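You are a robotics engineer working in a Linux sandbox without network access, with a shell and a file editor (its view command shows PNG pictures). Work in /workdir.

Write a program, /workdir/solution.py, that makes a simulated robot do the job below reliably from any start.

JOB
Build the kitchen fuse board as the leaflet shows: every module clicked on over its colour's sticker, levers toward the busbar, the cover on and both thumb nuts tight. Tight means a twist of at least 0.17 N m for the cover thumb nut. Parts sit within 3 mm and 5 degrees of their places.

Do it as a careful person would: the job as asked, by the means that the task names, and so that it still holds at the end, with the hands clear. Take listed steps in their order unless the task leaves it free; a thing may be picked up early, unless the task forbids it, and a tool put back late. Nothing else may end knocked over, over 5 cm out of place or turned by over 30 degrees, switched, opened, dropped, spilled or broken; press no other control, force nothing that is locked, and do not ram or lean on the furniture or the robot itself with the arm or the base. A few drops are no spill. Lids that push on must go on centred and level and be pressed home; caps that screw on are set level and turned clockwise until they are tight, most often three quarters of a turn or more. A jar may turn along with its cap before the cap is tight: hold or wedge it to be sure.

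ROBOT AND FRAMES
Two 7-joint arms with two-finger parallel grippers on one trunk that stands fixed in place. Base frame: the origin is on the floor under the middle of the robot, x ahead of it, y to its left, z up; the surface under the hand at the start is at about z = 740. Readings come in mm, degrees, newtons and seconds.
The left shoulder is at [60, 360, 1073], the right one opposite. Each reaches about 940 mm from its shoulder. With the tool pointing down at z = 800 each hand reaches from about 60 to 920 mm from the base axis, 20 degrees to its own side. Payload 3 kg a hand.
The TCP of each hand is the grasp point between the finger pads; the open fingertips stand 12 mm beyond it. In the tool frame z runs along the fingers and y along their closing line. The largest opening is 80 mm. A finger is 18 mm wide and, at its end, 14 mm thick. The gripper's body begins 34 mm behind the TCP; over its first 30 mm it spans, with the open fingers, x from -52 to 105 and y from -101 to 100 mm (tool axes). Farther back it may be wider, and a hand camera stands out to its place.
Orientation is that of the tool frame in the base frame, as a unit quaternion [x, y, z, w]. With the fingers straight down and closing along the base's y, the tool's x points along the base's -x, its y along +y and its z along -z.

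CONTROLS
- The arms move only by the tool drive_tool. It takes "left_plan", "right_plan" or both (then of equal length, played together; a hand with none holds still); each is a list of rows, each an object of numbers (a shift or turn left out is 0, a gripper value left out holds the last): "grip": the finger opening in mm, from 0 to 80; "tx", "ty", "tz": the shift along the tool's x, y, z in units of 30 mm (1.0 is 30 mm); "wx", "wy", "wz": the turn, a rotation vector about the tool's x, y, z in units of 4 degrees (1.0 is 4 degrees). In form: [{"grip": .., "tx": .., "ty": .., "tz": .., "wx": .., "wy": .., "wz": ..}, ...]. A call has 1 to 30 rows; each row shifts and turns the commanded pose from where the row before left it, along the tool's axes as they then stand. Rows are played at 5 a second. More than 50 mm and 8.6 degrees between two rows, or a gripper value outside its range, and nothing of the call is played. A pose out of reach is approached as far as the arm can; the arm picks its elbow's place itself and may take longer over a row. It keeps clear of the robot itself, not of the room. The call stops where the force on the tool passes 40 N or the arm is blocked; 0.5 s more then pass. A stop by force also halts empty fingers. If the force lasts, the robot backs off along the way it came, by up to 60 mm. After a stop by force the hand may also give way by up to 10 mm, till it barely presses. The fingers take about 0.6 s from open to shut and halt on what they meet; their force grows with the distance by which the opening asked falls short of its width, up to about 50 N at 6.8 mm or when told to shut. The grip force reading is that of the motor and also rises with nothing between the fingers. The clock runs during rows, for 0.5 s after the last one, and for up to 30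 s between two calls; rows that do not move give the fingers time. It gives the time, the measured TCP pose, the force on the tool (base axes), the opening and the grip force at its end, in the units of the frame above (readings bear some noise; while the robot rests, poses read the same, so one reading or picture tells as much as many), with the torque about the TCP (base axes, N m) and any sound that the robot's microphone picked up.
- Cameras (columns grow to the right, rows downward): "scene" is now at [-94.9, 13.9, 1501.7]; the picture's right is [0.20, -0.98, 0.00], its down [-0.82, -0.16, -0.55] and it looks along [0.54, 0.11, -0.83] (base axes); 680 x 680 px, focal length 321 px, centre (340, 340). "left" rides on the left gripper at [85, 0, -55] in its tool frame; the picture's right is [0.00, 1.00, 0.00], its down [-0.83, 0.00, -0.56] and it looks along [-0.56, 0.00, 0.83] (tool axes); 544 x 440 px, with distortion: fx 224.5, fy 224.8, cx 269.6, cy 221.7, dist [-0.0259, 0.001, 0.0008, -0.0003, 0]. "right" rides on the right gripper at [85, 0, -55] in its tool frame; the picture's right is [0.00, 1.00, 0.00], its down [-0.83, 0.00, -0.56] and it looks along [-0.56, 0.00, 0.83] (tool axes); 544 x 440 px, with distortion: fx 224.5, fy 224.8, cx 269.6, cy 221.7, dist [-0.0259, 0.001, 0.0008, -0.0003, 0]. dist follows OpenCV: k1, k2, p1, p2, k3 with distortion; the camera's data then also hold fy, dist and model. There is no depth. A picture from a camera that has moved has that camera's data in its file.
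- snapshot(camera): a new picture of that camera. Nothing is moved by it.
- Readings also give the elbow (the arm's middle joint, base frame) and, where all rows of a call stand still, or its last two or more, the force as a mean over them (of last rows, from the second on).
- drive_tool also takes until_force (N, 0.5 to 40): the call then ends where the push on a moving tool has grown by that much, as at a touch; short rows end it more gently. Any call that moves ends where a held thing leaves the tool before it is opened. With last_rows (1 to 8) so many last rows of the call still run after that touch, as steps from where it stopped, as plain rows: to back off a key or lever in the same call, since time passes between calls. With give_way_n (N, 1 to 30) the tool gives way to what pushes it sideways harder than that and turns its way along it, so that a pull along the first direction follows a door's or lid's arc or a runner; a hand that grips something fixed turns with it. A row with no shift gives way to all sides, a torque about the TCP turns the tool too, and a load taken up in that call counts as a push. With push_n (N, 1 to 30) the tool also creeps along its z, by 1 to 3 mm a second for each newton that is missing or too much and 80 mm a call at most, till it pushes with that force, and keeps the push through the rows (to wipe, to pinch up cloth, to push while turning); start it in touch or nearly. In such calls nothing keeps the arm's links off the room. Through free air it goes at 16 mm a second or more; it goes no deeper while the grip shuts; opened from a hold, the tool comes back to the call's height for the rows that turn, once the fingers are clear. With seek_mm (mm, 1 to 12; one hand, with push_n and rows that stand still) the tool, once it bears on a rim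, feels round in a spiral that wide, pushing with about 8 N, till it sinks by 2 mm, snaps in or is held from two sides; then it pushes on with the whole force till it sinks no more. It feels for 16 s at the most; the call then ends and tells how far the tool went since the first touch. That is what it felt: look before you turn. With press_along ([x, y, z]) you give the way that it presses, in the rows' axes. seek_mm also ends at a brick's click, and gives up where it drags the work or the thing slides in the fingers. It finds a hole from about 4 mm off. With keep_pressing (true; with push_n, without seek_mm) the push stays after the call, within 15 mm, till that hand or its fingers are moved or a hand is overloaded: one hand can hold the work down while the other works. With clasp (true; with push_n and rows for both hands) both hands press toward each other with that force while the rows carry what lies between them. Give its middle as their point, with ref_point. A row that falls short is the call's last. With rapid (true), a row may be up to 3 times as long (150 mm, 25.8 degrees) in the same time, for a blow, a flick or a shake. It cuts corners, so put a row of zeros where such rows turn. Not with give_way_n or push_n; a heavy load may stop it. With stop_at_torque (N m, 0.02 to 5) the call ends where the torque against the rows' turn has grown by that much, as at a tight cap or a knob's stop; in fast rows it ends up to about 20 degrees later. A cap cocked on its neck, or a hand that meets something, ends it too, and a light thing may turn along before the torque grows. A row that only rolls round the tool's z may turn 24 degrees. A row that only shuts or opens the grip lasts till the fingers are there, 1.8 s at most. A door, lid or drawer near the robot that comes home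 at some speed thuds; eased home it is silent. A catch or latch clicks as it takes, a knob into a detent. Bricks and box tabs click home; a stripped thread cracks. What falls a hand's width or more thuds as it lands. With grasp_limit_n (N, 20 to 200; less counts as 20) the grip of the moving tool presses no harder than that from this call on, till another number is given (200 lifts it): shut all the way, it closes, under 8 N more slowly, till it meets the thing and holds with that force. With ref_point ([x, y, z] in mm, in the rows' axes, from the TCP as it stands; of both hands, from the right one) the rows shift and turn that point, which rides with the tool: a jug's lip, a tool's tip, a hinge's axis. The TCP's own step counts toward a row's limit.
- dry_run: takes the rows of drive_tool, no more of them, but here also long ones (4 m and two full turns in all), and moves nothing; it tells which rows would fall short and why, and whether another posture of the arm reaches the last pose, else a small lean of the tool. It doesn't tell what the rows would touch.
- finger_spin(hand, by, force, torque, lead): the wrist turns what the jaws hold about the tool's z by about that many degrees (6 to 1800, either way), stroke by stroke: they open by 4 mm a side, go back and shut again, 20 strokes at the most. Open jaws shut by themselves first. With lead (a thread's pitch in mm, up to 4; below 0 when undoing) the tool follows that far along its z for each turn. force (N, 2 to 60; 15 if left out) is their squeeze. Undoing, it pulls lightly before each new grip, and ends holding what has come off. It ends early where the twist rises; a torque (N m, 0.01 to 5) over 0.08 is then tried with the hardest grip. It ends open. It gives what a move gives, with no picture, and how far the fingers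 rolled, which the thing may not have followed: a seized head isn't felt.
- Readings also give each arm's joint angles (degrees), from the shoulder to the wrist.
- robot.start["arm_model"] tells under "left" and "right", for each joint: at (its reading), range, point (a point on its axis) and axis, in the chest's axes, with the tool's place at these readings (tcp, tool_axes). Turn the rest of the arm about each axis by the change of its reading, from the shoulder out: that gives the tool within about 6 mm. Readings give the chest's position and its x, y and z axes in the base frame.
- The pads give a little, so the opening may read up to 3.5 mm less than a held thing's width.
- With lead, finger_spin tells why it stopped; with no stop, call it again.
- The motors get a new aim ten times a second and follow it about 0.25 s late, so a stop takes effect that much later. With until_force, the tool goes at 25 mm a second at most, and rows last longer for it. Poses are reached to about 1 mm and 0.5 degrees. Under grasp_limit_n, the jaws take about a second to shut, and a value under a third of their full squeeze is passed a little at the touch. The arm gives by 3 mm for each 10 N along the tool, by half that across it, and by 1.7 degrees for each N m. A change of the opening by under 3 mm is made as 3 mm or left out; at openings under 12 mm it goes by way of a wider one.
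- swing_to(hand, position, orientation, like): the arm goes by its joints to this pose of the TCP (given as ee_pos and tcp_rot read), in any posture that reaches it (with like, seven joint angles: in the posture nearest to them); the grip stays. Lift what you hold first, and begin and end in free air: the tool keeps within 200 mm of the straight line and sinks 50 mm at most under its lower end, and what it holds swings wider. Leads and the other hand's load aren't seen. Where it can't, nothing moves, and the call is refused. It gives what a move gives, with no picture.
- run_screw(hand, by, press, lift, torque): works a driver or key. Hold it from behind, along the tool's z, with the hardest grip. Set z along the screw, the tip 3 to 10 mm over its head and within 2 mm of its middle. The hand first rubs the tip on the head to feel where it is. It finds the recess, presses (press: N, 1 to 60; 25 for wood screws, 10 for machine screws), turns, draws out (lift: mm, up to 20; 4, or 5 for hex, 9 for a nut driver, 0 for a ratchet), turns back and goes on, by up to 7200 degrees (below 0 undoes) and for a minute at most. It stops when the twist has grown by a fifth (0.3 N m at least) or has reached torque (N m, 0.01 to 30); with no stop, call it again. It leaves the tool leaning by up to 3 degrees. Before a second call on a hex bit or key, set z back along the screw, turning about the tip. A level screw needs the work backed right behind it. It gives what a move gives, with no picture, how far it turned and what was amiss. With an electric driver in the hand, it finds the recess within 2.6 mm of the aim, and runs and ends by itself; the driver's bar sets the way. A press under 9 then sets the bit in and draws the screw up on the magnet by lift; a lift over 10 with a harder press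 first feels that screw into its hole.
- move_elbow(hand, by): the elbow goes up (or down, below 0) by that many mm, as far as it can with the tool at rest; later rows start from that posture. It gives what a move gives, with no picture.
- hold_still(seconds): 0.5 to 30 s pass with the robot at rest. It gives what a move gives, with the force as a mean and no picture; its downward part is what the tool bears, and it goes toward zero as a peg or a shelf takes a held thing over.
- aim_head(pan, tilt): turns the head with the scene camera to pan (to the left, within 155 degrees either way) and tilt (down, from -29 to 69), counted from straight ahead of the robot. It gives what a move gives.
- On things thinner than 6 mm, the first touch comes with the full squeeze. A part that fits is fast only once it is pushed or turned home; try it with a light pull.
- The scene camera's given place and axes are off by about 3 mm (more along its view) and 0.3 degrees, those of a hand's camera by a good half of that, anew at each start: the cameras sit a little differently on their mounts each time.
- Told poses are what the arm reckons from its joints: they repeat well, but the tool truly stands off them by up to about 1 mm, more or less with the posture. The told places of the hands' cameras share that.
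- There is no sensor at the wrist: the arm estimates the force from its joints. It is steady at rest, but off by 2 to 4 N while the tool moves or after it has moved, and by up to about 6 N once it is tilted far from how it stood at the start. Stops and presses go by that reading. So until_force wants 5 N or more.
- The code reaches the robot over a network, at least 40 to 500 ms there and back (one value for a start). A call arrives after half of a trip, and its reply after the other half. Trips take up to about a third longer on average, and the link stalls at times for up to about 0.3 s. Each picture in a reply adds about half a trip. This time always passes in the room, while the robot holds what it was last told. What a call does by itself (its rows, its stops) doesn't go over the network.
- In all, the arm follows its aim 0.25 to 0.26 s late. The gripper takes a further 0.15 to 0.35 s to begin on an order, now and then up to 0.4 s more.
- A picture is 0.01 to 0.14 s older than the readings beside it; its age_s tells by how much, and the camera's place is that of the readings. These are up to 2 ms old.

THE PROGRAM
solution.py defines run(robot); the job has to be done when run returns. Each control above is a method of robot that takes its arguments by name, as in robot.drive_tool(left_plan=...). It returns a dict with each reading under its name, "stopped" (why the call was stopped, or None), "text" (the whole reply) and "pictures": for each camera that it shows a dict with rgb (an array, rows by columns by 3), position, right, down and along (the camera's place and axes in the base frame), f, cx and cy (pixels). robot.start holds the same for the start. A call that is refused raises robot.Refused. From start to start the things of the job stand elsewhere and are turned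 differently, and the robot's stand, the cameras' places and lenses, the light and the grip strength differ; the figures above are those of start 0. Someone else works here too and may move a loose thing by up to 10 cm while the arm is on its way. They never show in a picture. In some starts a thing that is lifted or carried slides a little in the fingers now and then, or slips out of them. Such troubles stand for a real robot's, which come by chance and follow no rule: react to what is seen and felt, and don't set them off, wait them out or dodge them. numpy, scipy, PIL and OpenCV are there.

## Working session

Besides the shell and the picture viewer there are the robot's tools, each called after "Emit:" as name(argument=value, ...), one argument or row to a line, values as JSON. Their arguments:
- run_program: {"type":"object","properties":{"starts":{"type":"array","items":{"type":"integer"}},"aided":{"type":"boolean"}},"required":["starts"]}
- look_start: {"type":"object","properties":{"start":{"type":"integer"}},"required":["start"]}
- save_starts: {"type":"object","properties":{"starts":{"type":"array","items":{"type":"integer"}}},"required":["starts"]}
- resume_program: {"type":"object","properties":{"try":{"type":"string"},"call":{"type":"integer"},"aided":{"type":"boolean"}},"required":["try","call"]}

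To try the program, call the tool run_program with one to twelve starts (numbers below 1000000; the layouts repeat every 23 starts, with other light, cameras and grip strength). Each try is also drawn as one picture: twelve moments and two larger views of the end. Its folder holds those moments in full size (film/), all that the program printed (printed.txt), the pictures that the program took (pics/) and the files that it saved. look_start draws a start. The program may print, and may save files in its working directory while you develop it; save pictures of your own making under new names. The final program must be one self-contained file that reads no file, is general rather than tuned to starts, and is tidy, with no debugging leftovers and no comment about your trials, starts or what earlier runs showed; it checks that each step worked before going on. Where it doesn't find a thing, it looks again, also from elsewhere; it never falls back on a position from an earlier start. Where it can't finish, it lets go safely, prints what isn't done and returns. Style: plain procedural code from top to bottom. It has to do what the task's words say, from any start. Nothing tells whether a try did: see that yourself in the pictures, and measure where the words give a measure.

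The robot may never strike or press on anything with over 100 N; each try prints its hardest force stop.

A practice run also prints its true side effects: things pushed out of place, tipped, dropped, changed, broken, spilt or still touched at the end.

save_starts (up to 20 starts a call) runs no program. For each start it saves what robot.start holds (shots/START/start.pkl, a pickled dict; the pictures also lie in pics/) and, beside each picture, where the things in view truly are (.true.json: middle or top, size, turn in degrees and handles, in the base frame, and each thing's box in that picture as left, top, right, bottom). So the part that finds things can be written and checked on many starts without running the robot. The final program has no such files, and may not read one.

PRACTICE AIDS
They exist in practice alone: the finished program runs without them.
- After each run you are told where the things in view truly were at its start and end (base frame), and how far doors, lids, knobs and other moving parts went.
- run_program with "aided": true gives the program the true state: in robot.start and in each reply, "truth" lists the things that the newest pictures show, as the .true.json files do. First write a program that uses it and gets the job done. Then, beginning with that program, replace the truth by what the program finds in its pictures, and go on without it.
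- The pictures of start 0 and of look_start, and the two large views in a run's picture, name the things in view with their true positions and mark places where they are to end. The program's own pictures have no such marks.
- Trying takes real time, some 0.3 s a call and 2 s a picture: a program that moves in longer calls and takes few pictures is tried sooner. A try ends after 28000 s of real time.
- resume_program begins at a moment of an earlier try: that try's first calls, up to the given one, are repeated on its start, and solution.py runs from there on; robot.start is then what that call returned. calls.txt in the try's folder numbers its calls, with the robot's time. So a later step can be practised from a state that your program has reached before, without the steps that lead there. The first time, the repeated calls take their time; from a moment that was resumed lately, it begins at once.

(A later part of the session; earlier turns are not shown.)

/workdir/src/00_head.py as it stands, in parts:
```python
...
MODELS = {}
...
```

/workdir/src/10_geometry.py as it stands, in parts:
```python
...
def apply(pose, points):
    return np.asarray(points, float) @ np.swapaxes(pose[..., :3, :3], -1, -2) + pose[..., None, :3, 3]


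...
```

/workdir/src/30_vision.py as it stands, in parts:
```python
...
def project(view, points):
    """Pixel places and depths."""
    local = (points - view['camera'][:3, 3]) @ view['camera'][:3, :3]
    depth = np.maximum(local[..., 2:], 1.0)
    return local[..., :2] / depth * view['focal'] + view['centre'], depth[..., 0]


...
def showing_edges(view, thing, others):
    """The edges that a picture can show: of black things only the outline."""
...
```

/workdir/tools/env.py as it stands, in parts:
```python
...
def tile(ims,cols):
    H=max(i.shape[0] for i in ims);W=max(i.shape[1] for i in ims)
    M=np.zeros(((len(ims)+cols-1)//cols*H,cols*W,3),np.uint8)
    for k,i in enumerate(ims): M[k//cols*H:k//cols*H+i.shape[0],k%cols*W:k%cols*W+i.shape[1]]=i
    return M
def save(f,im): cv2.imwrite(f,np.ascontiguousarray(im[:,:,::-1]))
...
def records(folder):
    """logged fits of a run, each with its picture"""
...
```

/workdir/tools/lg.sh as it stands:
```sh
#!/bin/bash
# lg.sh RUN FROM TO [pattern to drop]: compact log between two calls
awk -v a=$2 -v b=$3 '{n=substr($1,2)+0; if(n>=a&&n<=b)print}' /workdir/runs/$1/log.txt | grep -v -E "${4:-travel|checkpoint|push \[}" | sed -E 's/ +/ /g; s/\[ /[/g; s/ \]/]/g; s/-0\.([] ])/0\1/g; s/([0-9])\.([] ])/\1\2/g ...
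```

```bash
cd /workdir; awk '$1>=1157 && $1<=1204' runs/026_start56/trace.txt | sed -E 's/ +/ /g; s/\[ /[/g' | cut -c1-130; W=200 tools/lg.sh 026_start56 1232 1395 'travel|checkpoint|push \[|spun|jaws are shut' | head -50
```

```text
1157 drive l [-103.8 56.1 90.4] [148.4 0.4] F [1.2 0.2 -0.5] T [6. 0. -8.] op 25.2 
1158 drive l [-103.8 56. 90. ] [148.4 -0.1] F [1.3 0.2 0.2] T [10. 5. -8.] op 25.2 
1159 drive l [-103.8 56.1 79.4] [148.4 0.6] F [-2.4 1.9 -1.8] T [16. -6. 1.] op 25.2 STOP 
1160 drive l [-102.6 55.7 79.5] [148.4 0.6] F [1.5 0.3 -0.5] T [14. 10. -3.] op 32.2 
1161 drive l [-102.6 56.1 79.6] [38.5 -0.3] F [2.4 1. -0.8] T [15. 18. -8.] op 32.2 
1162 drive l [-103.7 55.4 76. ] [37.7 -0.3] F [1.3 0.5 -0.1] T [12. 15. -9.] op 32.2 
1163 drive l [-103.9 56. 76. ] [37.2 -0.3] F [-0.5 3.4 1. ] T [2. 16. 0.] op 25.2 
1164 drive l [-104.2 56. 74.9] [156.9 -0. ] F [3.7 -0.6 5.3] T [9. -6. 5.] op 25.2 
1165 drive l [-104.2 56. 74.9] [156.8 -0. ] F [0.9 1.4 0.7] T [7. -7. 2.] op 32.2 
1166 drive l [-103.4 55.9 72.8] [38.9 -0.1] F [1.2 -0.3 -0.8] T [17. 5. 8.] op 32.2 
1167 drive l [-104.7 55.9 75.3] [37.7 0.3] F [0.4 0.5 -0.7] T [6. 8. -3.] op 32.2 
1168 drive l [-104.2 55.9 75.2] [37.7 0.3] F [0.4 0.3 0.2] T [4. 5. -3.] op 24.9 
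1169 drive l [-104.2 55.9 73.9] [157.3 -0.2] F [3. -0.9 4.8] T [25. 15. 0.] op 24.6 
1170 drive l [-104.2 55.8 73.9] [157.2 -0.1] F [1.3 -0.1 1.3] T [25. 16. 1.] op 31.6 
1171 drive l [-104.5 55.6 71.6] [38.5 0.2] F [1. 0.7 -0.4] T [-2. 9. -2.] op 31.6 
1172 drive l [-103.4 56.1 75.5] [37.8 -0.2] F [0.5 0.5 -1. ] T [1. 6. -2.] op 31.6 
1173 drive l [-103.5 56.3 75.5] [37.9 0.2] F [-0.5 1.3 -0.2] T [17. 10. -3.] op 24.4 
1174 drive l [-105.2 56.2 74.6] [157.6 0.5] F [-2.1 0.7 3.8] T [16. 23. 3.] op 24.4 
1175 drive l [-105.2 56.2 74.5] [157.6 0.6] F [0.9 -0.4 0.4] T [23. 14. 4.] op 32.2 
1176 drive l [-104. 55.8 71.3] [38.6 -0.1] F [-0.6 1. 0.9] T [2. -12. -2.] op 32.2 
1177 drive l [-103.3 56.5 75.2] [37.3 0.1] F [1.3 1.5 -0.3] T [2. 9. 6.] op 32.2 
1178 drive l [-103.2 56.6 75.2] [37.3 0.1] F [0.9 1.8 -0.5] T [2. 8. 6.] op 25.2 
1179 drive l [-105.4 56.3 73.9] [157.2 0. ] F [-1.5 -0.6 3.6] T [5. 23. -10.] op 25.2 
1180 drive l [-105.4 56.3 74. ] [157.2 0.2] F [1.1 0. 0.5] T [13. 8. -10.] op 32.2 
1181 drive l [-104.1 55.7 71.3] [38.5 -0. ] F [-0.2 -0.5 2.7] T [6. 2. -3.] op 32.2 
1182 drive l [-102.7 56.8 74.7] [37.6 -0. ] F [2.7 1.1 -1. ] T [-0. 8. -12.] op 32.2 
1183 drive l [-103. 56.9 74.7] [37.4 -0. ] F [2.5 1.6 -1.3] T [-2. 6. -7.] op 24.9 
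1184 drive l [-105.5 56.5 73.6] [157.5 0.1] F [-1.4 0.4 4.7] T [4. 18. -2.] op 24.9 
1185 drive l [-105.5 56.5 73.5] [157.4 0.1] F [1.5 1.5 -0.9] T [11. 13. -1.] op 31.9 
1186 drive l [-103.1 56.7 71.1] [38.1 -0. ] F [0. -0.8 3.2] T [14. -2. -6.] op 31.9 
1187 drive l [-103.4 56.7 74.1] [38. 0.] F [0.8 0.8 -1. ] T [12. 6. -13.] op 31.9 
1188 drive l [-103.4 56.6 74.2] [38. 0.] F [0.9 0.7 -0.8] T [9. 3. -11.] op 24.4 
1189 drive l [-105. 56.3 73.3] [157.7 0.2] F [0.7 0.8 5.1] T [-0. 10. -15.] op 24.4 
1190 drive l [-105. 56.3 73.2] [157.7 0.1] F [1.4 1.1 0. ] T [4. 15. -12.] op 32.2 
1191 drive l [-103.2 56.6 71.2] [38.5 0.3] F [3.2 0.9 2.2] T [13. 28. -6.] op 32.2 
1192 drive l [-104. 56.1 74.7] [37.6 0. ] F [-0.1 0.2 -0.5] T [12. -5. -1.] op 32.2 
1193 drive l [-104.2 55.8 74.3] [37.6 0. ] F [1.2 -0.5 0.3] T [13. -5. 0.] op 25.2 
1194 drive l [-103.6 55.8 72.9] [157.3 0.2] F [3. -0.7 5.9] T [-1. 1. -7.] op 25.2 
1195 drive l [-103.6 55.8 72.9] [157.2 0.2] F [1. 0.6 0.8] T [5. 2. -5.] op 32.2 
1196 drive l [-104.5 56.2 71.3] [38.6 -0.3] F [1.1 0.7 3. ] T [-1. 7. -1.] op 32.2 
1197 drive l [-103.7 55.8 74.2] [37.4 0.1] F [-0.1 0.9 0.4] T [1. -5. -4.] op 32.2 
1198 drive l [-103.9 56.1 74.3] [37.4 0.1] F [-1.9 2.3 0.5] T [1. -4. -7.] op 24.9 
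1199 drive l [-104.4 56.1 73.2] [157.4 0.2] F [-1.4 0.1 4.7] T [8. -10. -4.] op 24.9 
1200 drive l [-104.4 56.1 73.2] [157.3 0.2] F [-0.1 0.4 -0.9] T [12. 0. -3.] op 31.9 
1201 drive l [-103.3 56.7 71.4] [38.5 0.1] F [1.7 1.3 4.7] T [-1. 5. -4.] op 31.9 
1202 drive l [-104.4 55.1 72.9] [37.4 0.1] F [1.2 0.7 -0.4] T [5. 12. -7.] op 31.9 
1203 finge l [-104.5 55.5 92.9] [-141.9 -0.1] F [0.6 -1.2 0. ] T [20. -3. -12.] op 0.0 STOP ['heard: pop']
1204 drive l [-104.5 55.5 92.9] [-141.9 -0.1] F [0.6 -1.1 0. ] T [19. -2. -12.] op 31.9 
[1233] put back 0.6
[1277] survey: case [554 -64] up 0.40; nut [299 -3] up 0.23
[1306] survey: case [554 -63] up 0.48; nut [299 -3] up 0.23
[1306] === nut [298.8 -2.9 748.2] left site 0 [0 0 14.5] y150 p0 > y-38 p0 slack 14 worth 17 SEAT
[1312] fit seen nut shift [-0.4 -0.2 0.1] turn [0 0 0] sharp 0.59 n 84 [0.42, 0.42, 0.43]
[1314] fit seen nut shift [0.3 -0.1 0.4] turn [0 0 0] sharp 0.44 n 84 [0.35, 0.34, 0.32]
[1320] gripped 24.9 of 24.0 off [0.3 0.2 0]
[1324] fit load nut shift [0.1 0.1 0.1] turn [0.1 0 0] sharp 0.38 n 70 [0.38, 0.38, 0.37, 0.39]
[1324] fit case case shift [-0.5 -0.7 0.5] turn [0.3 0 0] sharp 0.63 n 547 
[1332] fit load nut shift [0.5 0 -0.2] turn [0 0 0] sharp 0.40 n 69 [0.4, 0.43, 0.42, 0.37]
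[1332] fit case case shift [0.2 -0.2 0.3] turn [0.2 -0.1 0] sharp 0.54 n 393 
[1334] ## lowered off [-0.1 0.3 16.6] turn [0 0 -0.4] F [0.8 0.7 -0.6] op 24.9
[1335] ! {'push_n': 9, 'seek_mm': 3} ['the left tool went since the first touch: [-3.6, -0.5, -0.2]']
[1335] ## sought off [3.3 1.2 16.4] turn [0.3 0.3 -0.8] F [-0.6 3.5 10.3] op 24.6
[1335] FAILED
[1339] fit load nut shift [0.1 0.1 -0.3] turn [0.1 0 0] sharp 0.39 n 68 [0.39, 0.38, 0.36, 0.37]
[1339] fit case case shift [0.1 0.1 0.5] turn [0.2 -0.1 0] sharp 0.62 n 551 
[1346] fit load nut shift [0.6 0 -0.3] turn [0.1 0 0] sharp 0.40 n 68 [0.4, 0.42, 0.4, 0.35]
[1346] fit case case shift [0.3 -0.1 0.2] turn [0.1 -0.1 0] sharp 0.53 n 391 
[1351] ## lowered off [0.5 -0.3 16.6] turn [0.1 -0.1 -0.4] F [0.3 0.6 -0.6] op 24.6
[1352] ! {'push_n': 9, 'seek_mm': 3} ['the left tool went since the first touch: [-0.1, 3.0, -0.7]']
[1352] ## sought off [0.6 -3 15.7] turn [0.5 0.4 -1] F [3.5 2.4 8.7] op 24.4
[1352] FAILED
[1356] fit load nut shift [0.1 0 -0.6] turn [0.1 0 0] sharp 0.40 n 68 [0.4, 0.39, 0.36, 0.4]
[1356] fit case case shift [-0.2 0.2 0.4] turn [0.2 -0.1 0] sharp 0.63 n 551 
[1365] fit load nut shift [0.7 0 -0.4] turn [0.1 0 0] sharp 0.44 n 68 [0.44, 0.47, 0.45, 0.4]
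[1365] fit case case shift [0 -0.4 0.2] turn [0.1 -0.1 -0.1] sharp 0.54 n 391 
[1370] ## lowered off [0.1 0.6 16.1] turn [0.1 0.1 0.3] F [0.5 1.6 1.6] op 24.4
[1371] ! {'push_n': 9, 'seek_mm': 3} ['the left tool went since the first touch: [-3.5, -0.8, -0.1]']
[1371] ## sought off [3.2 2.3 16.3] turn [0.1 0.2 -1.1] F [-0.2 2 8.9] op 24.4
[1371] FAILED
[1373] put back 24.4
[1376] fit load nut shift [0.3 -0.1 -0.3] turn [0 0 0] sharp 0.43 n 68 [0.43, 0.41, 0.43, 0.42]
[1379] set down at 0.2 over table 1.8 47.3
```

View /workdir/runs/026_start56/film.png

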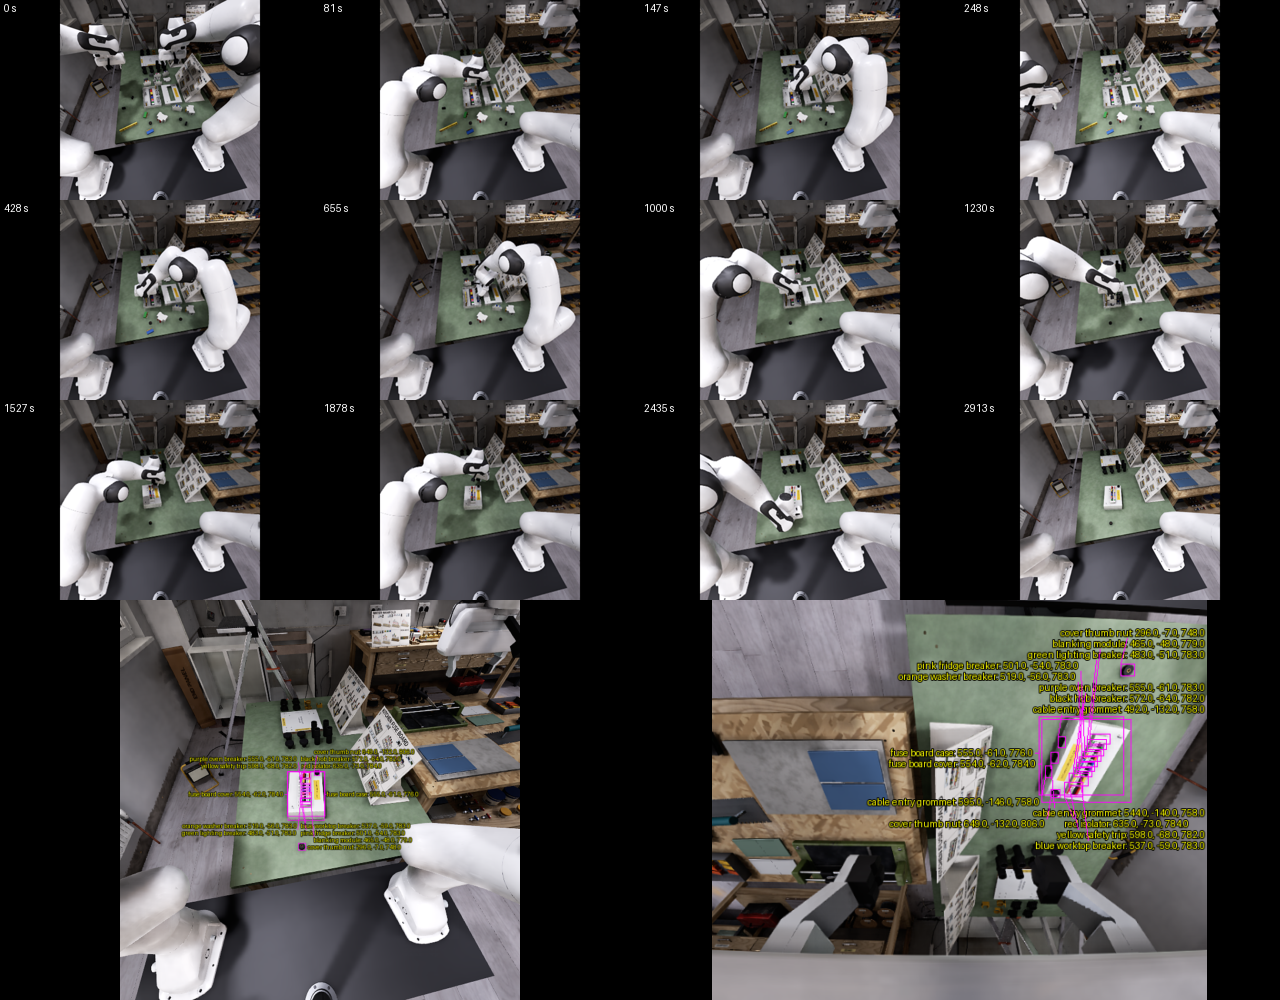

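```bash
cd /workdir; grep -l crack runs/026*/log.txt; for s in 47 49 51 53 54 55 56 57 58; do echo "$s: $(grep -E "finger_spin|stroke |torque" runs/026_start$s/log.txt | grep -v 'jaws are shut' | sed -E "s/.*fingers rolled: ([0-9]+).0', 'strokes: ([0-9]+)'(, 'stopped: it turns too hard, or the strokes slip, at about ([0-9.]+))?.*/\1:\2:\4/; s/.*stroke (-?[0-9]+)\.[0-9]+ (-?[0-9]+).*/| S \1 \2/" | cut -c1-100 | tr '\n' ' ')"; done; W=200 tools/lg.sh 026_start58 1095 1440 'travel|checkpoint|push \[|jaws are shut|fit load' | tail -62
```

```text
47: | S 199 -40 240:2: 37:4:0.41 1:1: 47:4:0.39 
49: | S 40 -199 240:2: 240:2: 18:4: 29:4:0.64 66:3: 72:4:0.38 | S 36 -203 [1165 1911s]    ! drive_tool {'push_n': 5} ['stopped in row 15 (left hand): the torque grew by the a 240:2: 88:3: 11:2: 59:4:0.51 30:4:0.56 
51: | S 201 -38 240:2: 1:2: 53:4:0.61 35:4:0.47 | S 221 -18 240:2: 18:4:0.53 21:2: 36:3:0.27 
53: | S 56 -183 240:2: 29:4:0.49 91:4:0.48 | S 34 -205 240:2: 42:4:0.47 59:4:0.60 
54: | S 43 -196 240:2: 28:4: 43:4:0.52 18:4:0.77 | S 41 -198 240:2: 240:2: 31:2: 22:4:0.42 56:3: 15:4: 76:4:0.64 
55: | S 192 -47 240:2: 11:2: 31:1: 77:3:0.42 78:3:0.53 | S 42 -197 240:2: 47:4:0.43 31:2: 65:4:0.52 
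56: | S 37 -202 240:2: 
57: | S 202 -37 240:2: 62:4:0.45 49:4:0.61 | S 62 -177 240:2: 17:4:0.45 71:4:0.56 
58: | S 43 -196 240:2: 37:4:0.49 15:4:0.79 | S 211 -28 [1062 1467s]    ! drive_tool {'push_n': 5} ['heard: pop', 'stopped in row 11 (right hand): the torqu [1067 1476s]    ! drive_tool {'push_n': 5} ['stopped in row 9 (right hand): the torque grew by the a [1072 1483s]    ! drive_tool {'push_n': 5} ['heard: snap', 'stopped in row 9 (right hand): the torqu [1077 1492s]    ! drive_tool {'push_n': 5} ['heard: snap', 'stopped in row 9 (right hand): the torqu [1082 1500s]    ! drive_tool {'push_n': 5} ['stopped in row 10 (right hand): the torque grew by the  240:2: 240:2: 153:6:0.14 240:2: 240:2: 240:2: 240:2: 240:2: | S 211 -28 [1366 2053s]    ! drive_tool {'push_n': 5} ['stopped in row 7 (right hand): the torque grew by the a [1371 2060s]    ! drive_tool {'push_n': 5} ['heard: pop, pop', 'stopped in row 8 (right hand): the t [1376 2069s]    ! drive_tool {'push_n': 5} ['stopped in row 8 (right hand): the torque grew by the a [1381 2076s]    ! drive_tool {'push_n': 5} ['stopped in row 7 (right hand): the torque grew by the a [1386 2083s]    ! drive_tool {'push_n': 5} ['stopped in row 7 (right hand): the torque grew by the a [1391 2090s]    ! drive_tool {'push_n': 5} ['stopped in row 7 (right hand): the torque grew by the a [1396 2098s]    ! drive_tool {'push_n': 5} ['stopped in row 6 (right hand): the torque grew by the a [1401 2105s]    ! drive_tool {'push_n': 5} ['stopped in row 7 (right hand): the torque grew by the a 
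[1101] ! finger_spin ['fingers rolled: 240.0', 'strokes: 2']
[1101] spun [-2.6 2.1 -0.8] (np.float64(-28.711680042976923), np.float64(0.056811204684922595))
[1105] ! finger_spin ['fingers rolled: 240.0', 'strokes: 2']
[1105] spun [-2.7 0.1 -1] (np.float64(-28.600838407424735), np.float64(0.16765284023711052))
[1109] ! finger_spin ['fingers rolled: 153.0', 'strokes: 6', 'stopped: it turns too hard, or the strokes slip, at about 0.14 N m']
[1109] spun [-1.2 0.1 0] (np.float64(13.555021831820264), np.float64(-0.6095266901016608))
[1113] ! finger_spin ['fingers rolled: 240.0', 'strokes: 2']
[1113] spun [-3.1 0.7 -0.3] (np.float64(-28.962096504661293), np.float64(-0.028661558930548114))
[1117] ! finger_spin ['fingers rolled: 240.0', 'strokes: 2']
[1117] spun [-4.4 0.7 -0.8] (np.float64(-28.8509528665607), np.float64(0.2220655496006424))
[1121] ! finger_spin ['fingers rolled: 240.0', 'strokes: 2']
[1121] spun [-2.8 0.2 0.3] (np.float64(-28.711680042976923), np.float64(0.056811204684922595))
[1125] ! finger_spin ['fingers rolled: 240.0', 'strokes: 2']
[1125] spun [-4.5 0.6 0.1] (np.float64(-28.82241225362653), np.float64(-0.05392100596468138))
[1129] ! finger_spin ['fingers rolled: 240.0', 'strokes: 2']
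[1129] spun [-3 0.2 0.5] (np.float64(-29.32384032283901), np.float64(0.1399279189081762))
[1129] FAILED
[1131] put back 0.0
[1175] survey: case [583 140] up 0.39; nut [446 44] up 0.16
[1175] === nut [446.5 44.5 748.1] left site 0 [0 0 17.5] y-120 p0 > y163 p0 slack 14 worth 15 SEAT
[1181] fit seen nut shift [0.3 -1.3 0.2] turn [0 0 0] sharp 0.61 n 61 [0.39, 0.39, 0.38]
[1183] fit seen nut shift [0 0 0] turn [0 0 0] sharp 0.00 n 0 [0.0]
[1226] survey: case [583 140] up 0.45; nut [447 44] up 0.22
[1226] === nut [446.8 43.7 748.9] right site 0 [0 0 17.5] y-120 p0 > y118 p0 slack 14 worth 14 SEAT
[1232] fit seen nut shift [-0.2 0.3 0.1] turn [0 0 0] sharp 0.62 n 61 [0.43, 0.43, 0.4]
[1234] fit seen nut shift [0 0 0] turn [0 0 0] sharp 0.00 n 0 [0.0]
[1279] survey: case [583 140] up 0.44; nut [447 44] up 0.21
[1279] === nut [447 43.7 748.7] left site 0 [0 0 17.5] y-120 p0 > y163 p0 slack 14 worth 13 SEAT
[1285] fit seen nut shift [0.2 -0.1 0.2] turn [0 0 0] sharp 0.65 n 61 [0.41, 0.41, 0.43]
[1287] fit seen nut shift [0 0 0] turn [0 0 0] sharp 0.00 n 0 [0.0]
[1330] survey: case [583 140] up 0.43; nut [447 44] up 0.22
[1330] === nut [446.8 43.6 748.8] right site 0 [-4 -6.9 14.5] y60 p0 > y73 p0 slack 14 worth 12 SEAT
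[1336] fit seen nut shift [0 0.9 0] turn [0 0 0] sharp 0.51 n 83 [0.36, 0.36, 0.37]
[1338] fit seen nut shift [-0.3 0 0.4] turn [0 0 0] sharp 0.40 n 83 [0.32, 0.32, 0.31]
[1347] gripped 24.8 of 24.0 off [0.5 0.1 0]
[1351] fit case case shift [0.5 1 0.3] turn [-0.1 -0.4 -0.3] sharp 0.59 n 1001 
[1358] fit case case shift [0.1 -0.3 0.8] turn [0 -0.4 -0.1] sharp 0.57 n 558 
[1360] ## lowered off [0.3 -0.3 12.3] turn [0.3 0.1 0.2] F [0.1 -0.8 0] op 24.8
[1361] ! {'push_n': 9, 'seek_mm': 3} ['the right tool went since the first touch: [-0.8, -0.5, -0.3]']
[1361] ## sought off [1.7 -0.9 6.5] turn [0.1 0.9 -3.9] F [3.4 -1.8 10] op 24.1
[1361] stroke 211.38863491310863 -28.611365086891368
[1366] ! {'push_n': 5} ['the torque grew by the amount asked']
[1367] ! ['LIMIT at 40 N ']
[1371] ! {'push_n': 5} ['heard: pop, pop', 'the torque grew by the amount asked']
[1372] ! ['heard: snap, snap']
[1376] ! {'push_n': 5} ['the torque grew by the amount asked']
[1381] ! {'push_n': 5} ['the torque grew by the amount asked']
[1386] ! {'push_n': 5} ['the torque grew by the amount asked']
[1391] ! {'push_n': 5} ['the torque grew by the amount asked']
[1396] ! {'push_n': 5} ['the torque grew by the amount asked']
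[1401] ! {'push_n': 5} ['the torque grew by the amount asked']
[1405] spun [0.4 -5.8 -1.1] (np.float64(-149.14802987496842), np.float64(0.030479797355936783))
[1409] spun [0.3 -5.9 0.6] (np.float64(-148.56549511957147), np.float64(0.0))
[1413] spun [0 -5.5 0] (np.float64(-148.67539586186405), np.float64(-0.2825067602830576))
[1417] spun [-0.4 -5.4 -0.2] (np.float64(-148.53359553210277), np.float64(-0.23471871979980702))
[1421] spun [-0.8 -4.2 -0.3] (np.float64(-148.6759064246532), np.float64(-0.22064378107875832))
[1425] spun [2.7 -7.1 -0.2] (np.float64(-149.50866833650898), np.float64(-0.2611708341613433))
[1429] spun [2 -6.6 0.5] (np.float64(-148.7862578590661), np.float64(0.22076273949463474))
[1433] spun [0.2 -1.1 0.6] (np.float64(-148.89657982774514), np.float64(-0.11044077081559238))
[1433] FAILED
[1435] put back 0.0
```

```bash
cd /workdir; W=200 tools/lg.sh 026_start58 1018 1062 'travel|checkpoint|push \[|jaws are shut' | tail -16;  awk '$1>=1052 && $1<=1101' runs/026_start58/trace.txt | sed -E 's/ +/ /g; s/\[ /[/g; s/drive //' | cut -c1-130; awk '$1>=1359 && $1<=1382' runs/026_start58/trace.txt | sed -E 's/ +/ /g; s/\[ /[/g; s/drive //' | cut -c1-130
```

```text
[1032] fit seen nut shift [0.3 -0.2 0] turn [0 0 0] sharp 0.51 n 86 [0.35, 0.36, 0.36]
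[1034] fit seen nut shift [-0.7 0.2 0.5] turn [0 0 0] sharp 0.36 n 86 [0.28, 0.28, 0.29]
[1040] gripped 25.1 of 24.0 off [0.5 0.1 -0.3]
[1044] fit load nut shift [1.2 0.1 -0.8] turn [0 0 0] sharp 0.39 n 72 [0.39, 0.4, 0.4, 0.4]
[1044] fit case case shift [-0.9 0.3 -0.2] turn [-0.2 0.1 -0.3] sharp 0.63 n 645 
[1051] fit load nut shift [-8.8 -0.1 4.7] turn [0 0.1 0] sharp 0.43 n 77 [0.36, 0.43, 0.4, 0.32]
[1051] fit case case shift [0 -0.4 -0.3] turn [-0.1 0.1 0] sharp 0.52 n 464 
[1056] ## lowered off [0.1 -0.6 10.9] turn [-0.1 -0.1 0] F [1.3 1.4 1.1] op 25.1
[1057] ! {'push_n': 9, 'seek_mm': 3} ['the right tool went since the first touch: [7.5, -7.0, -13.7]', 'it sank and bears again, or is held from two sides']
[1057] ## sought off [-7.5 6.6 -2.9] turn [0 -0.2 1.5] F [1.4 0.3 0.1] op 25.1
[1057] stroke 211.62483532719853 -28.375164672801475
[1058] ! ['heard: pop']
[1059] ! ['heard: pop']
[1060] ! ['heard: snap']
[1061] ! ['heard: snap']
[1062] ! {'push_n': 5} ['heard: pop', 'the torque grew by the amount asked']
1052 r [96.6 -57.1 94.6] [179.8 0.2] F [1.5 -0.4 -0.5] T [20. 12. 5.] op 25.1 
1053 r [95.5 -55.4 94.6] [179.8 -0.2] F [1.5 -0.4 0.5] T [11. 16. -8.] op 25.1 
1054 r [96. -56.3 93.8] [179.8 -0.2] F [1.8 0.5 0.4] T [-5. 18. 15.] op 25.1 
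1055 r [96. -56.4 94.1] [179.8 -0.2] F [1.5 2. -0.6] T [-10. 10. 8.] op 25.1 
1056 r [96. -56.7 87.3] [179.8 -0.2] F [1.3 1.4 1.1] T [-9. 12. 5.] op 25.1 STOP 
1057 r [88.4 -49.5 73.5] [-178.7 -0.3] F [1.4 0.3 0.1] T [5. 9. 12.] op 25.1 STOP 
1058 r [88.8 -51.6 73.9] [-178.7 -0.3] F [2.9 -3. -0.3] T [-12. 33. -9.] op 31.5 ['heard: pop']
1059 r [89.6 -51.4 73.6] [-148.3 -0.3] F [3.3 -2.9 0.6] T [9. 18. 0.] op 31.6 ['heard: pop']
1060 r [89.6 -50.8 76.9] [-148.2 0. ] F [2.8 -5.2 -5.3] T [-12. 14. -3.] op 31.3 ['heard: snap']
1061 r [87.3 -47.6 78.9] [-148.2 -0.1] F [1.5 0.7 1.8] T [-3. 13. -3.] op 24.4 ['heard: snap']
1062 r [90.3 -47.1 78.7] [69.1 -0. ] F [-0.1 -4.2 1.2] T [-2. 27. 25.] op 24.4 STOP ['heard: pop']
1063 r [90.9 -48.7 78.8] [69.3 -0.1] F [4.5 -1.3 0.8] T [-10. 44. 9.] op 32.1 
1064 r [87.7 -45.6 78.6] [-149.3 -0.2] F [-4.2 -3. 2. ] T [13. 22. -9.] op 32.5 ['heard: pop, pop, pop']
1065 r [89.4 -46.9 78.6] [-148. -0.1] F [1.7 6.2 2.9] T [-11. 28. -1.] op 32.9 
1066 r [92. -49.7 78.5] [-147.7 -0.2] F [2.7 -1.9 -0.3] T [3. 24. -9.] op 24.8 
1067 r [89.7 -46.5 78.3] [113.7 0.1] F [2.5 1.6 3.5] T [-14. 4. 11.] op 24.6 STOP 
1068 r [91.5 -46.2 78.3] [113.4 0.1] F [5.8 4.3 3. ] T [4. 7. -5.] op 30.8 
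1069 r [90.2 -47.2 78.9] [-147.7 -0.5] F [3.6 2.9 1.4] T [-8. 25. 0.] op 31.6 
1070 r [89.4 -47.8 77.9] [-148.6 0. ] F [5. 4.3 -0.2] T [-5. 22. 0.] op 31.6 
1071 r [88.9 -48.2 77.9] [-148.7 -0. ] F [4.2 4.8 0.3] T [3. 13. -9.] op 24.3 
1072 r [89.7 -50.9 77.8] [115.2 -0.4] F [6.7 -3.2 0.2] T [-5. 26. 17.] op 24.1 STOP ['heard: snap']
1073 r [91.4 -52.5 77.7] [115.3 -0.5] F [4.5 -0.8 1.4] T [-14. 25. 8.] op 31.9 
1074 r [86.9 -48.3 78.4] [-149.1 -0.1] F [5.1 -0.2 3. ] T [9. 26. -67.] op 32.5 ['heard: pop']
1075 r [86.9 -48.2 78.4] [-149.4 0.1] F [0.1 2.6 0.4] T [14. 26. -59.] op 32.5 
1076 r [86.2 -46.7 78.3] [-149.6 0.1] F [-1.5 4.3 1.3] T [-0. 30. -93.] op 25.1 
1077 r [91.8 -50.2 78. ] [110. -0.3] F [6.3 4.4 3.4] T [16. 12. -4.] op 25.1 STOP ['heard: snap']
1078 r [94.9 -49.3 77.9] [109.7 -0.4] F [8.3 3.7 2.6] T [3. 18. -6.] op 31.0 
1079 r [88.2 -50.5 78.1] [-148.9 0.4] F [-0.5 1.4 -0.2] T [21. 16. -75.] op 32.5 ['heard: pop']
1080 r [88.2 -50.5 78.2] [-148.8 0.1] F [-4.3 -2.7 -3.5] T [9. 27. -94.] op 32.5 
1081 r [89.1 -50.4 79.7] [-147.1 -0.1] F [-2.4 0.1 -0.3] T [5. 30. 0.] op 0.0 
1082 r [89.8 -48.4 71.4] [102.2 0.1] F [2.2 3.8 2. ] T [-9. 30. 6.] op 0.0 STOP 
1083 r [93.9 -48.9 71.3] [102.2 0. ] F [10.8 2.3 2.6] T [-4. -1. -9.] op 30.6 
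1084 r [90.5 -48.5 71. ] [-148.3 -0.3] F [0.7 0.3 1. ] T [-3. 3. 2.] op 31.9 
1085 r [87.8 -49.5 79.3] [-148.8 -0.3] F [2.1 0.9 0.7] T [-3. 29. -1.] op 31.9 
1086 r [90.8 -52.6 79.2] [-148.6 -0. ] F [6. -4.8 1.1] T [-12. 26. 5.] op 5.2 
1087 r [87.9 -45.5 78.6] [94.2 -0. ] F [1.3 0.3 0.1] T [12. 18. 9.] op 0.0 STOP 
1088 r [89.7 -45.4 79.1] [94.1 0.1] F [4.9 2.1 2.5] T [-8. 12. 8.] op 31.5 
1089 r [88.6 -45.4 78.2] [-148.1 0.1] F [-0.5 0.6 -0.4] T [-4. -5. 15.] op 31.9 
1090 r [88.1 -49.7 80.1] [-148.4 0. ] F [1.4 0.4 1. ] T [-1. 30. -7.] op 31.9 
1091 r [90.4 -52.6 80.3] [-148.2 -0.2] F [5.6 -6. 0.6] T [-15. 20. 4.] op 5.1 
1092 r [89.6 -51.4 79.9] [-28.2 0.6] F [6. -1.7 5.2] T [-5. -6. 7.] op 5.2 
1093 r [89.6 -51.4 79.9] [-28.4 0.6] F [1.6 -0.2 1.5] T [-7. -1. -2.] op 32.2 
1094 r [88.8 -49.7 78.5] [-148.3 0.1] F [0.6 1.1 1.1] T [-22. 15. 4.] op 32.2 
1095 r [87.5 -50. 79.5] [-148.7 -0.1] F [1.6 0.8 0.5] T [-17. 17. 3.] op 32.2 
1096 r [88.7 -51.6 79.7] [-148.6 -0.1] F [3.9 -2.7 1.1] T [-9. 30. 14.] op 5.2 
1097 r [88.2 -49.6 79. ] [-28.4 0.4] F [4.7 3.5 4.6] T [11. 16. 11.] op 5.2 
1098 r [88.2 -49.6 79. ] [-28.5 0.4] F [1.6 0.9 0.2] T [4. 21. 2.] op 32.2 
1099 r [87.9 -49.8 77.7] [-148.4 -0.2] F [2.9 0.2 -0.1] T [-6. 33. 2.] op 32.2 
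1100 r [87.7 -49.3 78.2] [-148.7 0.1] F [1.8 -0.2 0.5] T [-1. 22. -7.] op 32.2 
1101 finge r [91. -51.6 78.6] [-28.7 0.1] F [0.3 0. 0.2] T [-1. 9. 12.] op 12.4 
1359 r [111.9 -54.1 90.3] [72.7 -0. ] F [1.2 -0.8 1.2] T [17. 13. -4.] op 24.8 
1360 r [112.2 -54.4 84.6] [72.8 -0.1] F [0.1 -0.8 0. ] T [10. -3. 9.] op 24.8 STOP 
1361 r [113.7 -55. 78.8] [68.6 -0.9] F [3.4 -1.8 10. ] T [-4. 6. 4.] op 24.1 
1362 r [113.7 -55. 78.7] [68.6 -1. ] F [1.2 -0.3 1.5] T [10. -1. 3.] op 32.2 
1363 r [112.9 -51. 75.7] [-150.2 0.9] F [-2.8 4.4 2. ] T [-3. -14. -137.] op 31.8 
1364 r [112.9 -51. 75.8] [-149.7 0.2] F [-5.3 10. 2.2] T [38. -29. -166.] op 31.6 
1365 r [117.8 -56.2 74.5] [-146.4 -0.3] F [11. 3.2 4.7] T [-10. 7. -8.] op 0.0 
1366 r [113.3 -60.1 71.4] [126.3 -0.8] F [6.3 -3. 3.4] T [9. 36. 30.] op 0.0 STOP 
1367 r [118.7 -59.6 71.1] [125.9 -0.7] F [5.2 0.9 1.4] T [16. 2. -6.] op 8.8 STOP 
1368 r [118.2 -56.9 73.9] [-148.3 -0.1] F [0.5 3.3 2.5] T [18. 1. 1.] op 8.4 
1369 r [117.1 -57.9 74.5] [-148.4 -0.5] F [15.1 0.5 5.7] T [1. -2. 17.] op 8.1 
1370 r [116.3 -61.4 74.1] [-148.5 -0.5] F [11.1 -5.4 3.4] T [-3. 23. -4.] op 0.0 
1371 r [111. -64.9 71.6] [122.9 -1.1] F [5. -4.2 1.3] T [2. 39. 24.] op 0.0 STOP ['heard: pop, pop']
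1372 r [111.4 -68.7 71.6] [123.8 -1.7] F [4.8 -9.6 0.9] T [19. 23. -3.] op 31.2 ['heard: snap, snap']
1373 r [110.5 -60.9 71.8] [-152.2 -0.1] F [2.8 1.7 0.6] T [41. -19. -115.] op 32.4 
1374 r [113.4 -56.8 71.9] [-149.6 -0.5] F [-0.6 -0.3 -7.6] T [1. -21. -127.] op 32.5 
1375 r [114.9 -60.8 74.3] [-146.8 0.1] F [10.9 -5.8 -0.5] T [14. 15. -11.] op 0.0 
1376 r [108.5 -65.1 72.6] [128.1 -1.1] F [4.4 0.2 0.4] T [-19. 2. 22.] op 0.0 STOP 
1377 r [110.1 -68.7 72.9] [128.4 -1.5] F [9.5 -7.3 3.8] T [4. 12. 7.] op 31.3 
1378 r [107.4 -64.8 72.9] [-151.3 0.4] F [-2.5 -2.6 2. ] T [18. -21. -90.] op 34.6 
1379 r [113.8 -53.9 72.9] [-148.5 -0.1] F [-4.4 -2.1 -4.2] T [10. -19. -92.] op 33.3 
1380 r [116.3 -53.7 74.3] [-147.4 0.1] F [7.5 0.6 1.2] T [36. 6. -2.] op 0.0 
1381 r [113.4 -56.6 71.3] [133.7 -0.9] F [2.7 -4.2 1.4] T [-23. 1. 47.] op 0.0 STOP 
1382 r [115. -58.3 71. ] [133.1 -0.1] F [7.4 -7.6 1.3] T [13. 4. -4.] op 30.9 
```

View /workdir/runs/026_start58/film.png

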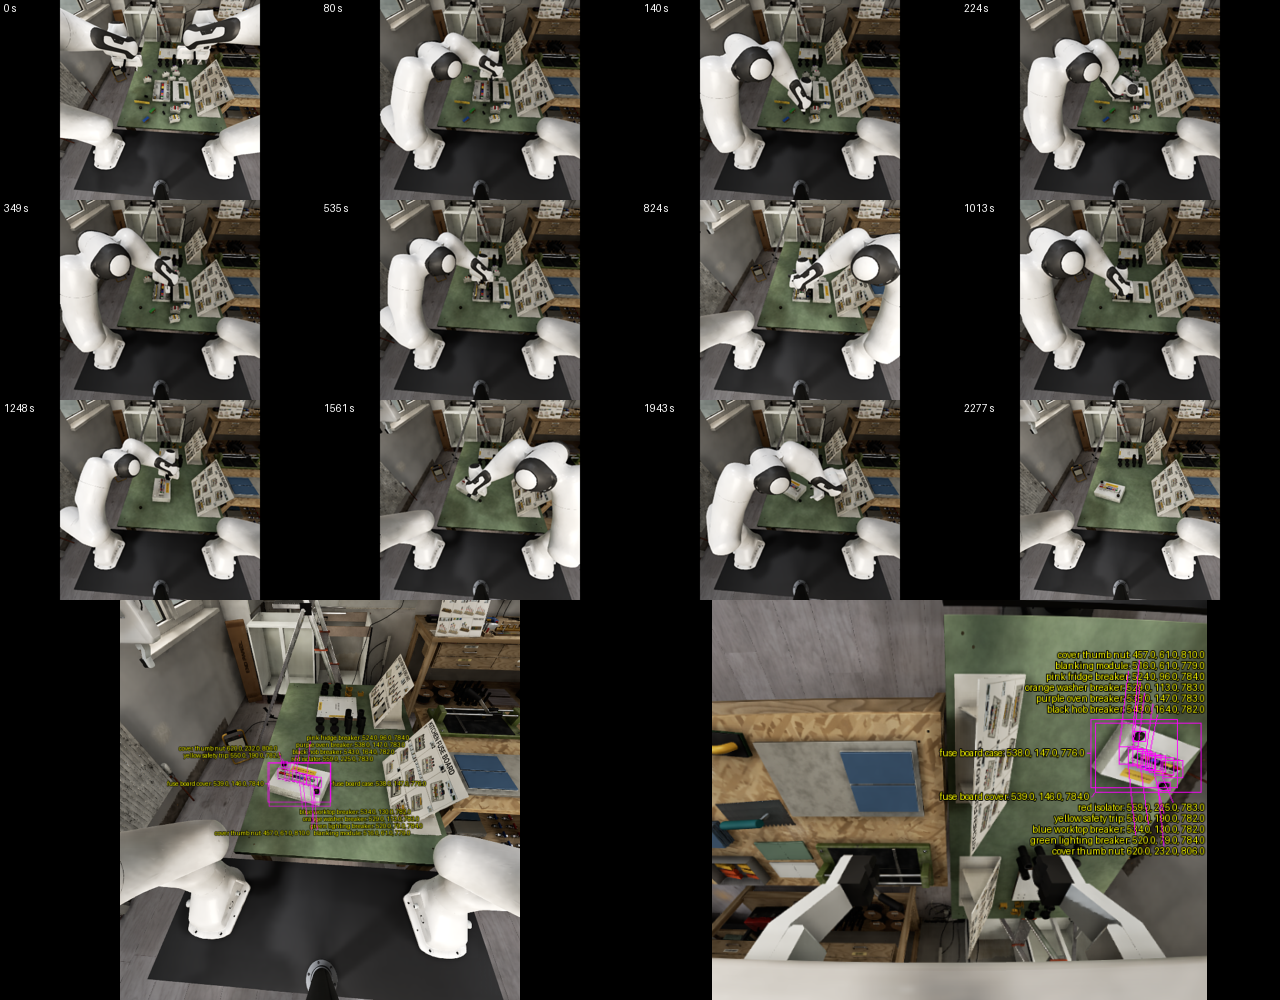

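```bash
cd /workdir; export OMP_NUM_THREADS=1; cat tools/fv.py; python - <<'E'
exec(open('/workdir/tools/env.py').read())
R=records('runs/026_start58'); ims=[]
for r in R:
    if r['call'] in (1044,1051) and r['tag']=='load':
        v=r['view']; c=project(v,apply(r['start'],[[0,0,10]]))[0][0].astype(int)
        for p in (None,r['start'],r['pose']):
            im=cv2.resize((255*(v['image'][c[1]-55:c[1]+55,c[0]-55:c[0]+55]/255)**.6).astype(np.uint8),None,fx=4,fy=4,interpolation=cv2.INTER_CUBIC)
            if p is not None:
                th={'kind':'nut','pose':p}; P=apply(p,MODELS['nut']['edges'])[showing_edges(v,th,[])]
                for q in (project(v,P)[0]-c+55.5)*4: cv2.circle(im,(int(q[0]),int(q[1])),1,(255,0,0),-1)
            ims.append(im)
save('view/f.png',tile(ims,3))
E
```

```text
# fv.py RUN cols scale call... : pictures of those calls with the fitted edges
exec(open('/workdir/tools/env.py').read())
R=records('/workdir/runs/'+sys.argv[1]); ims=[]; s=float(sys.argv[3])
for c in sys.argv[4:]:
    raw=c.endswith('r'); c=int(c.rstrip('r'))
    rs=[r for r in R if r['call']==c]
    build_model('case',kind_blocks()['case'])
    for k,seats in steps()[:len(steps())-rs[0]['left']]: add_to_case(k,seats[0])
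    im=draw(rs[0]['view'],[] if raw else rs,scale=s); cv2.putText(im,str(c),(4,14),0,.5,(255,255,0),1); ims.append(im)
save('/workdir/view/f.png',tile(ims,int(sys.argv[2])))
```

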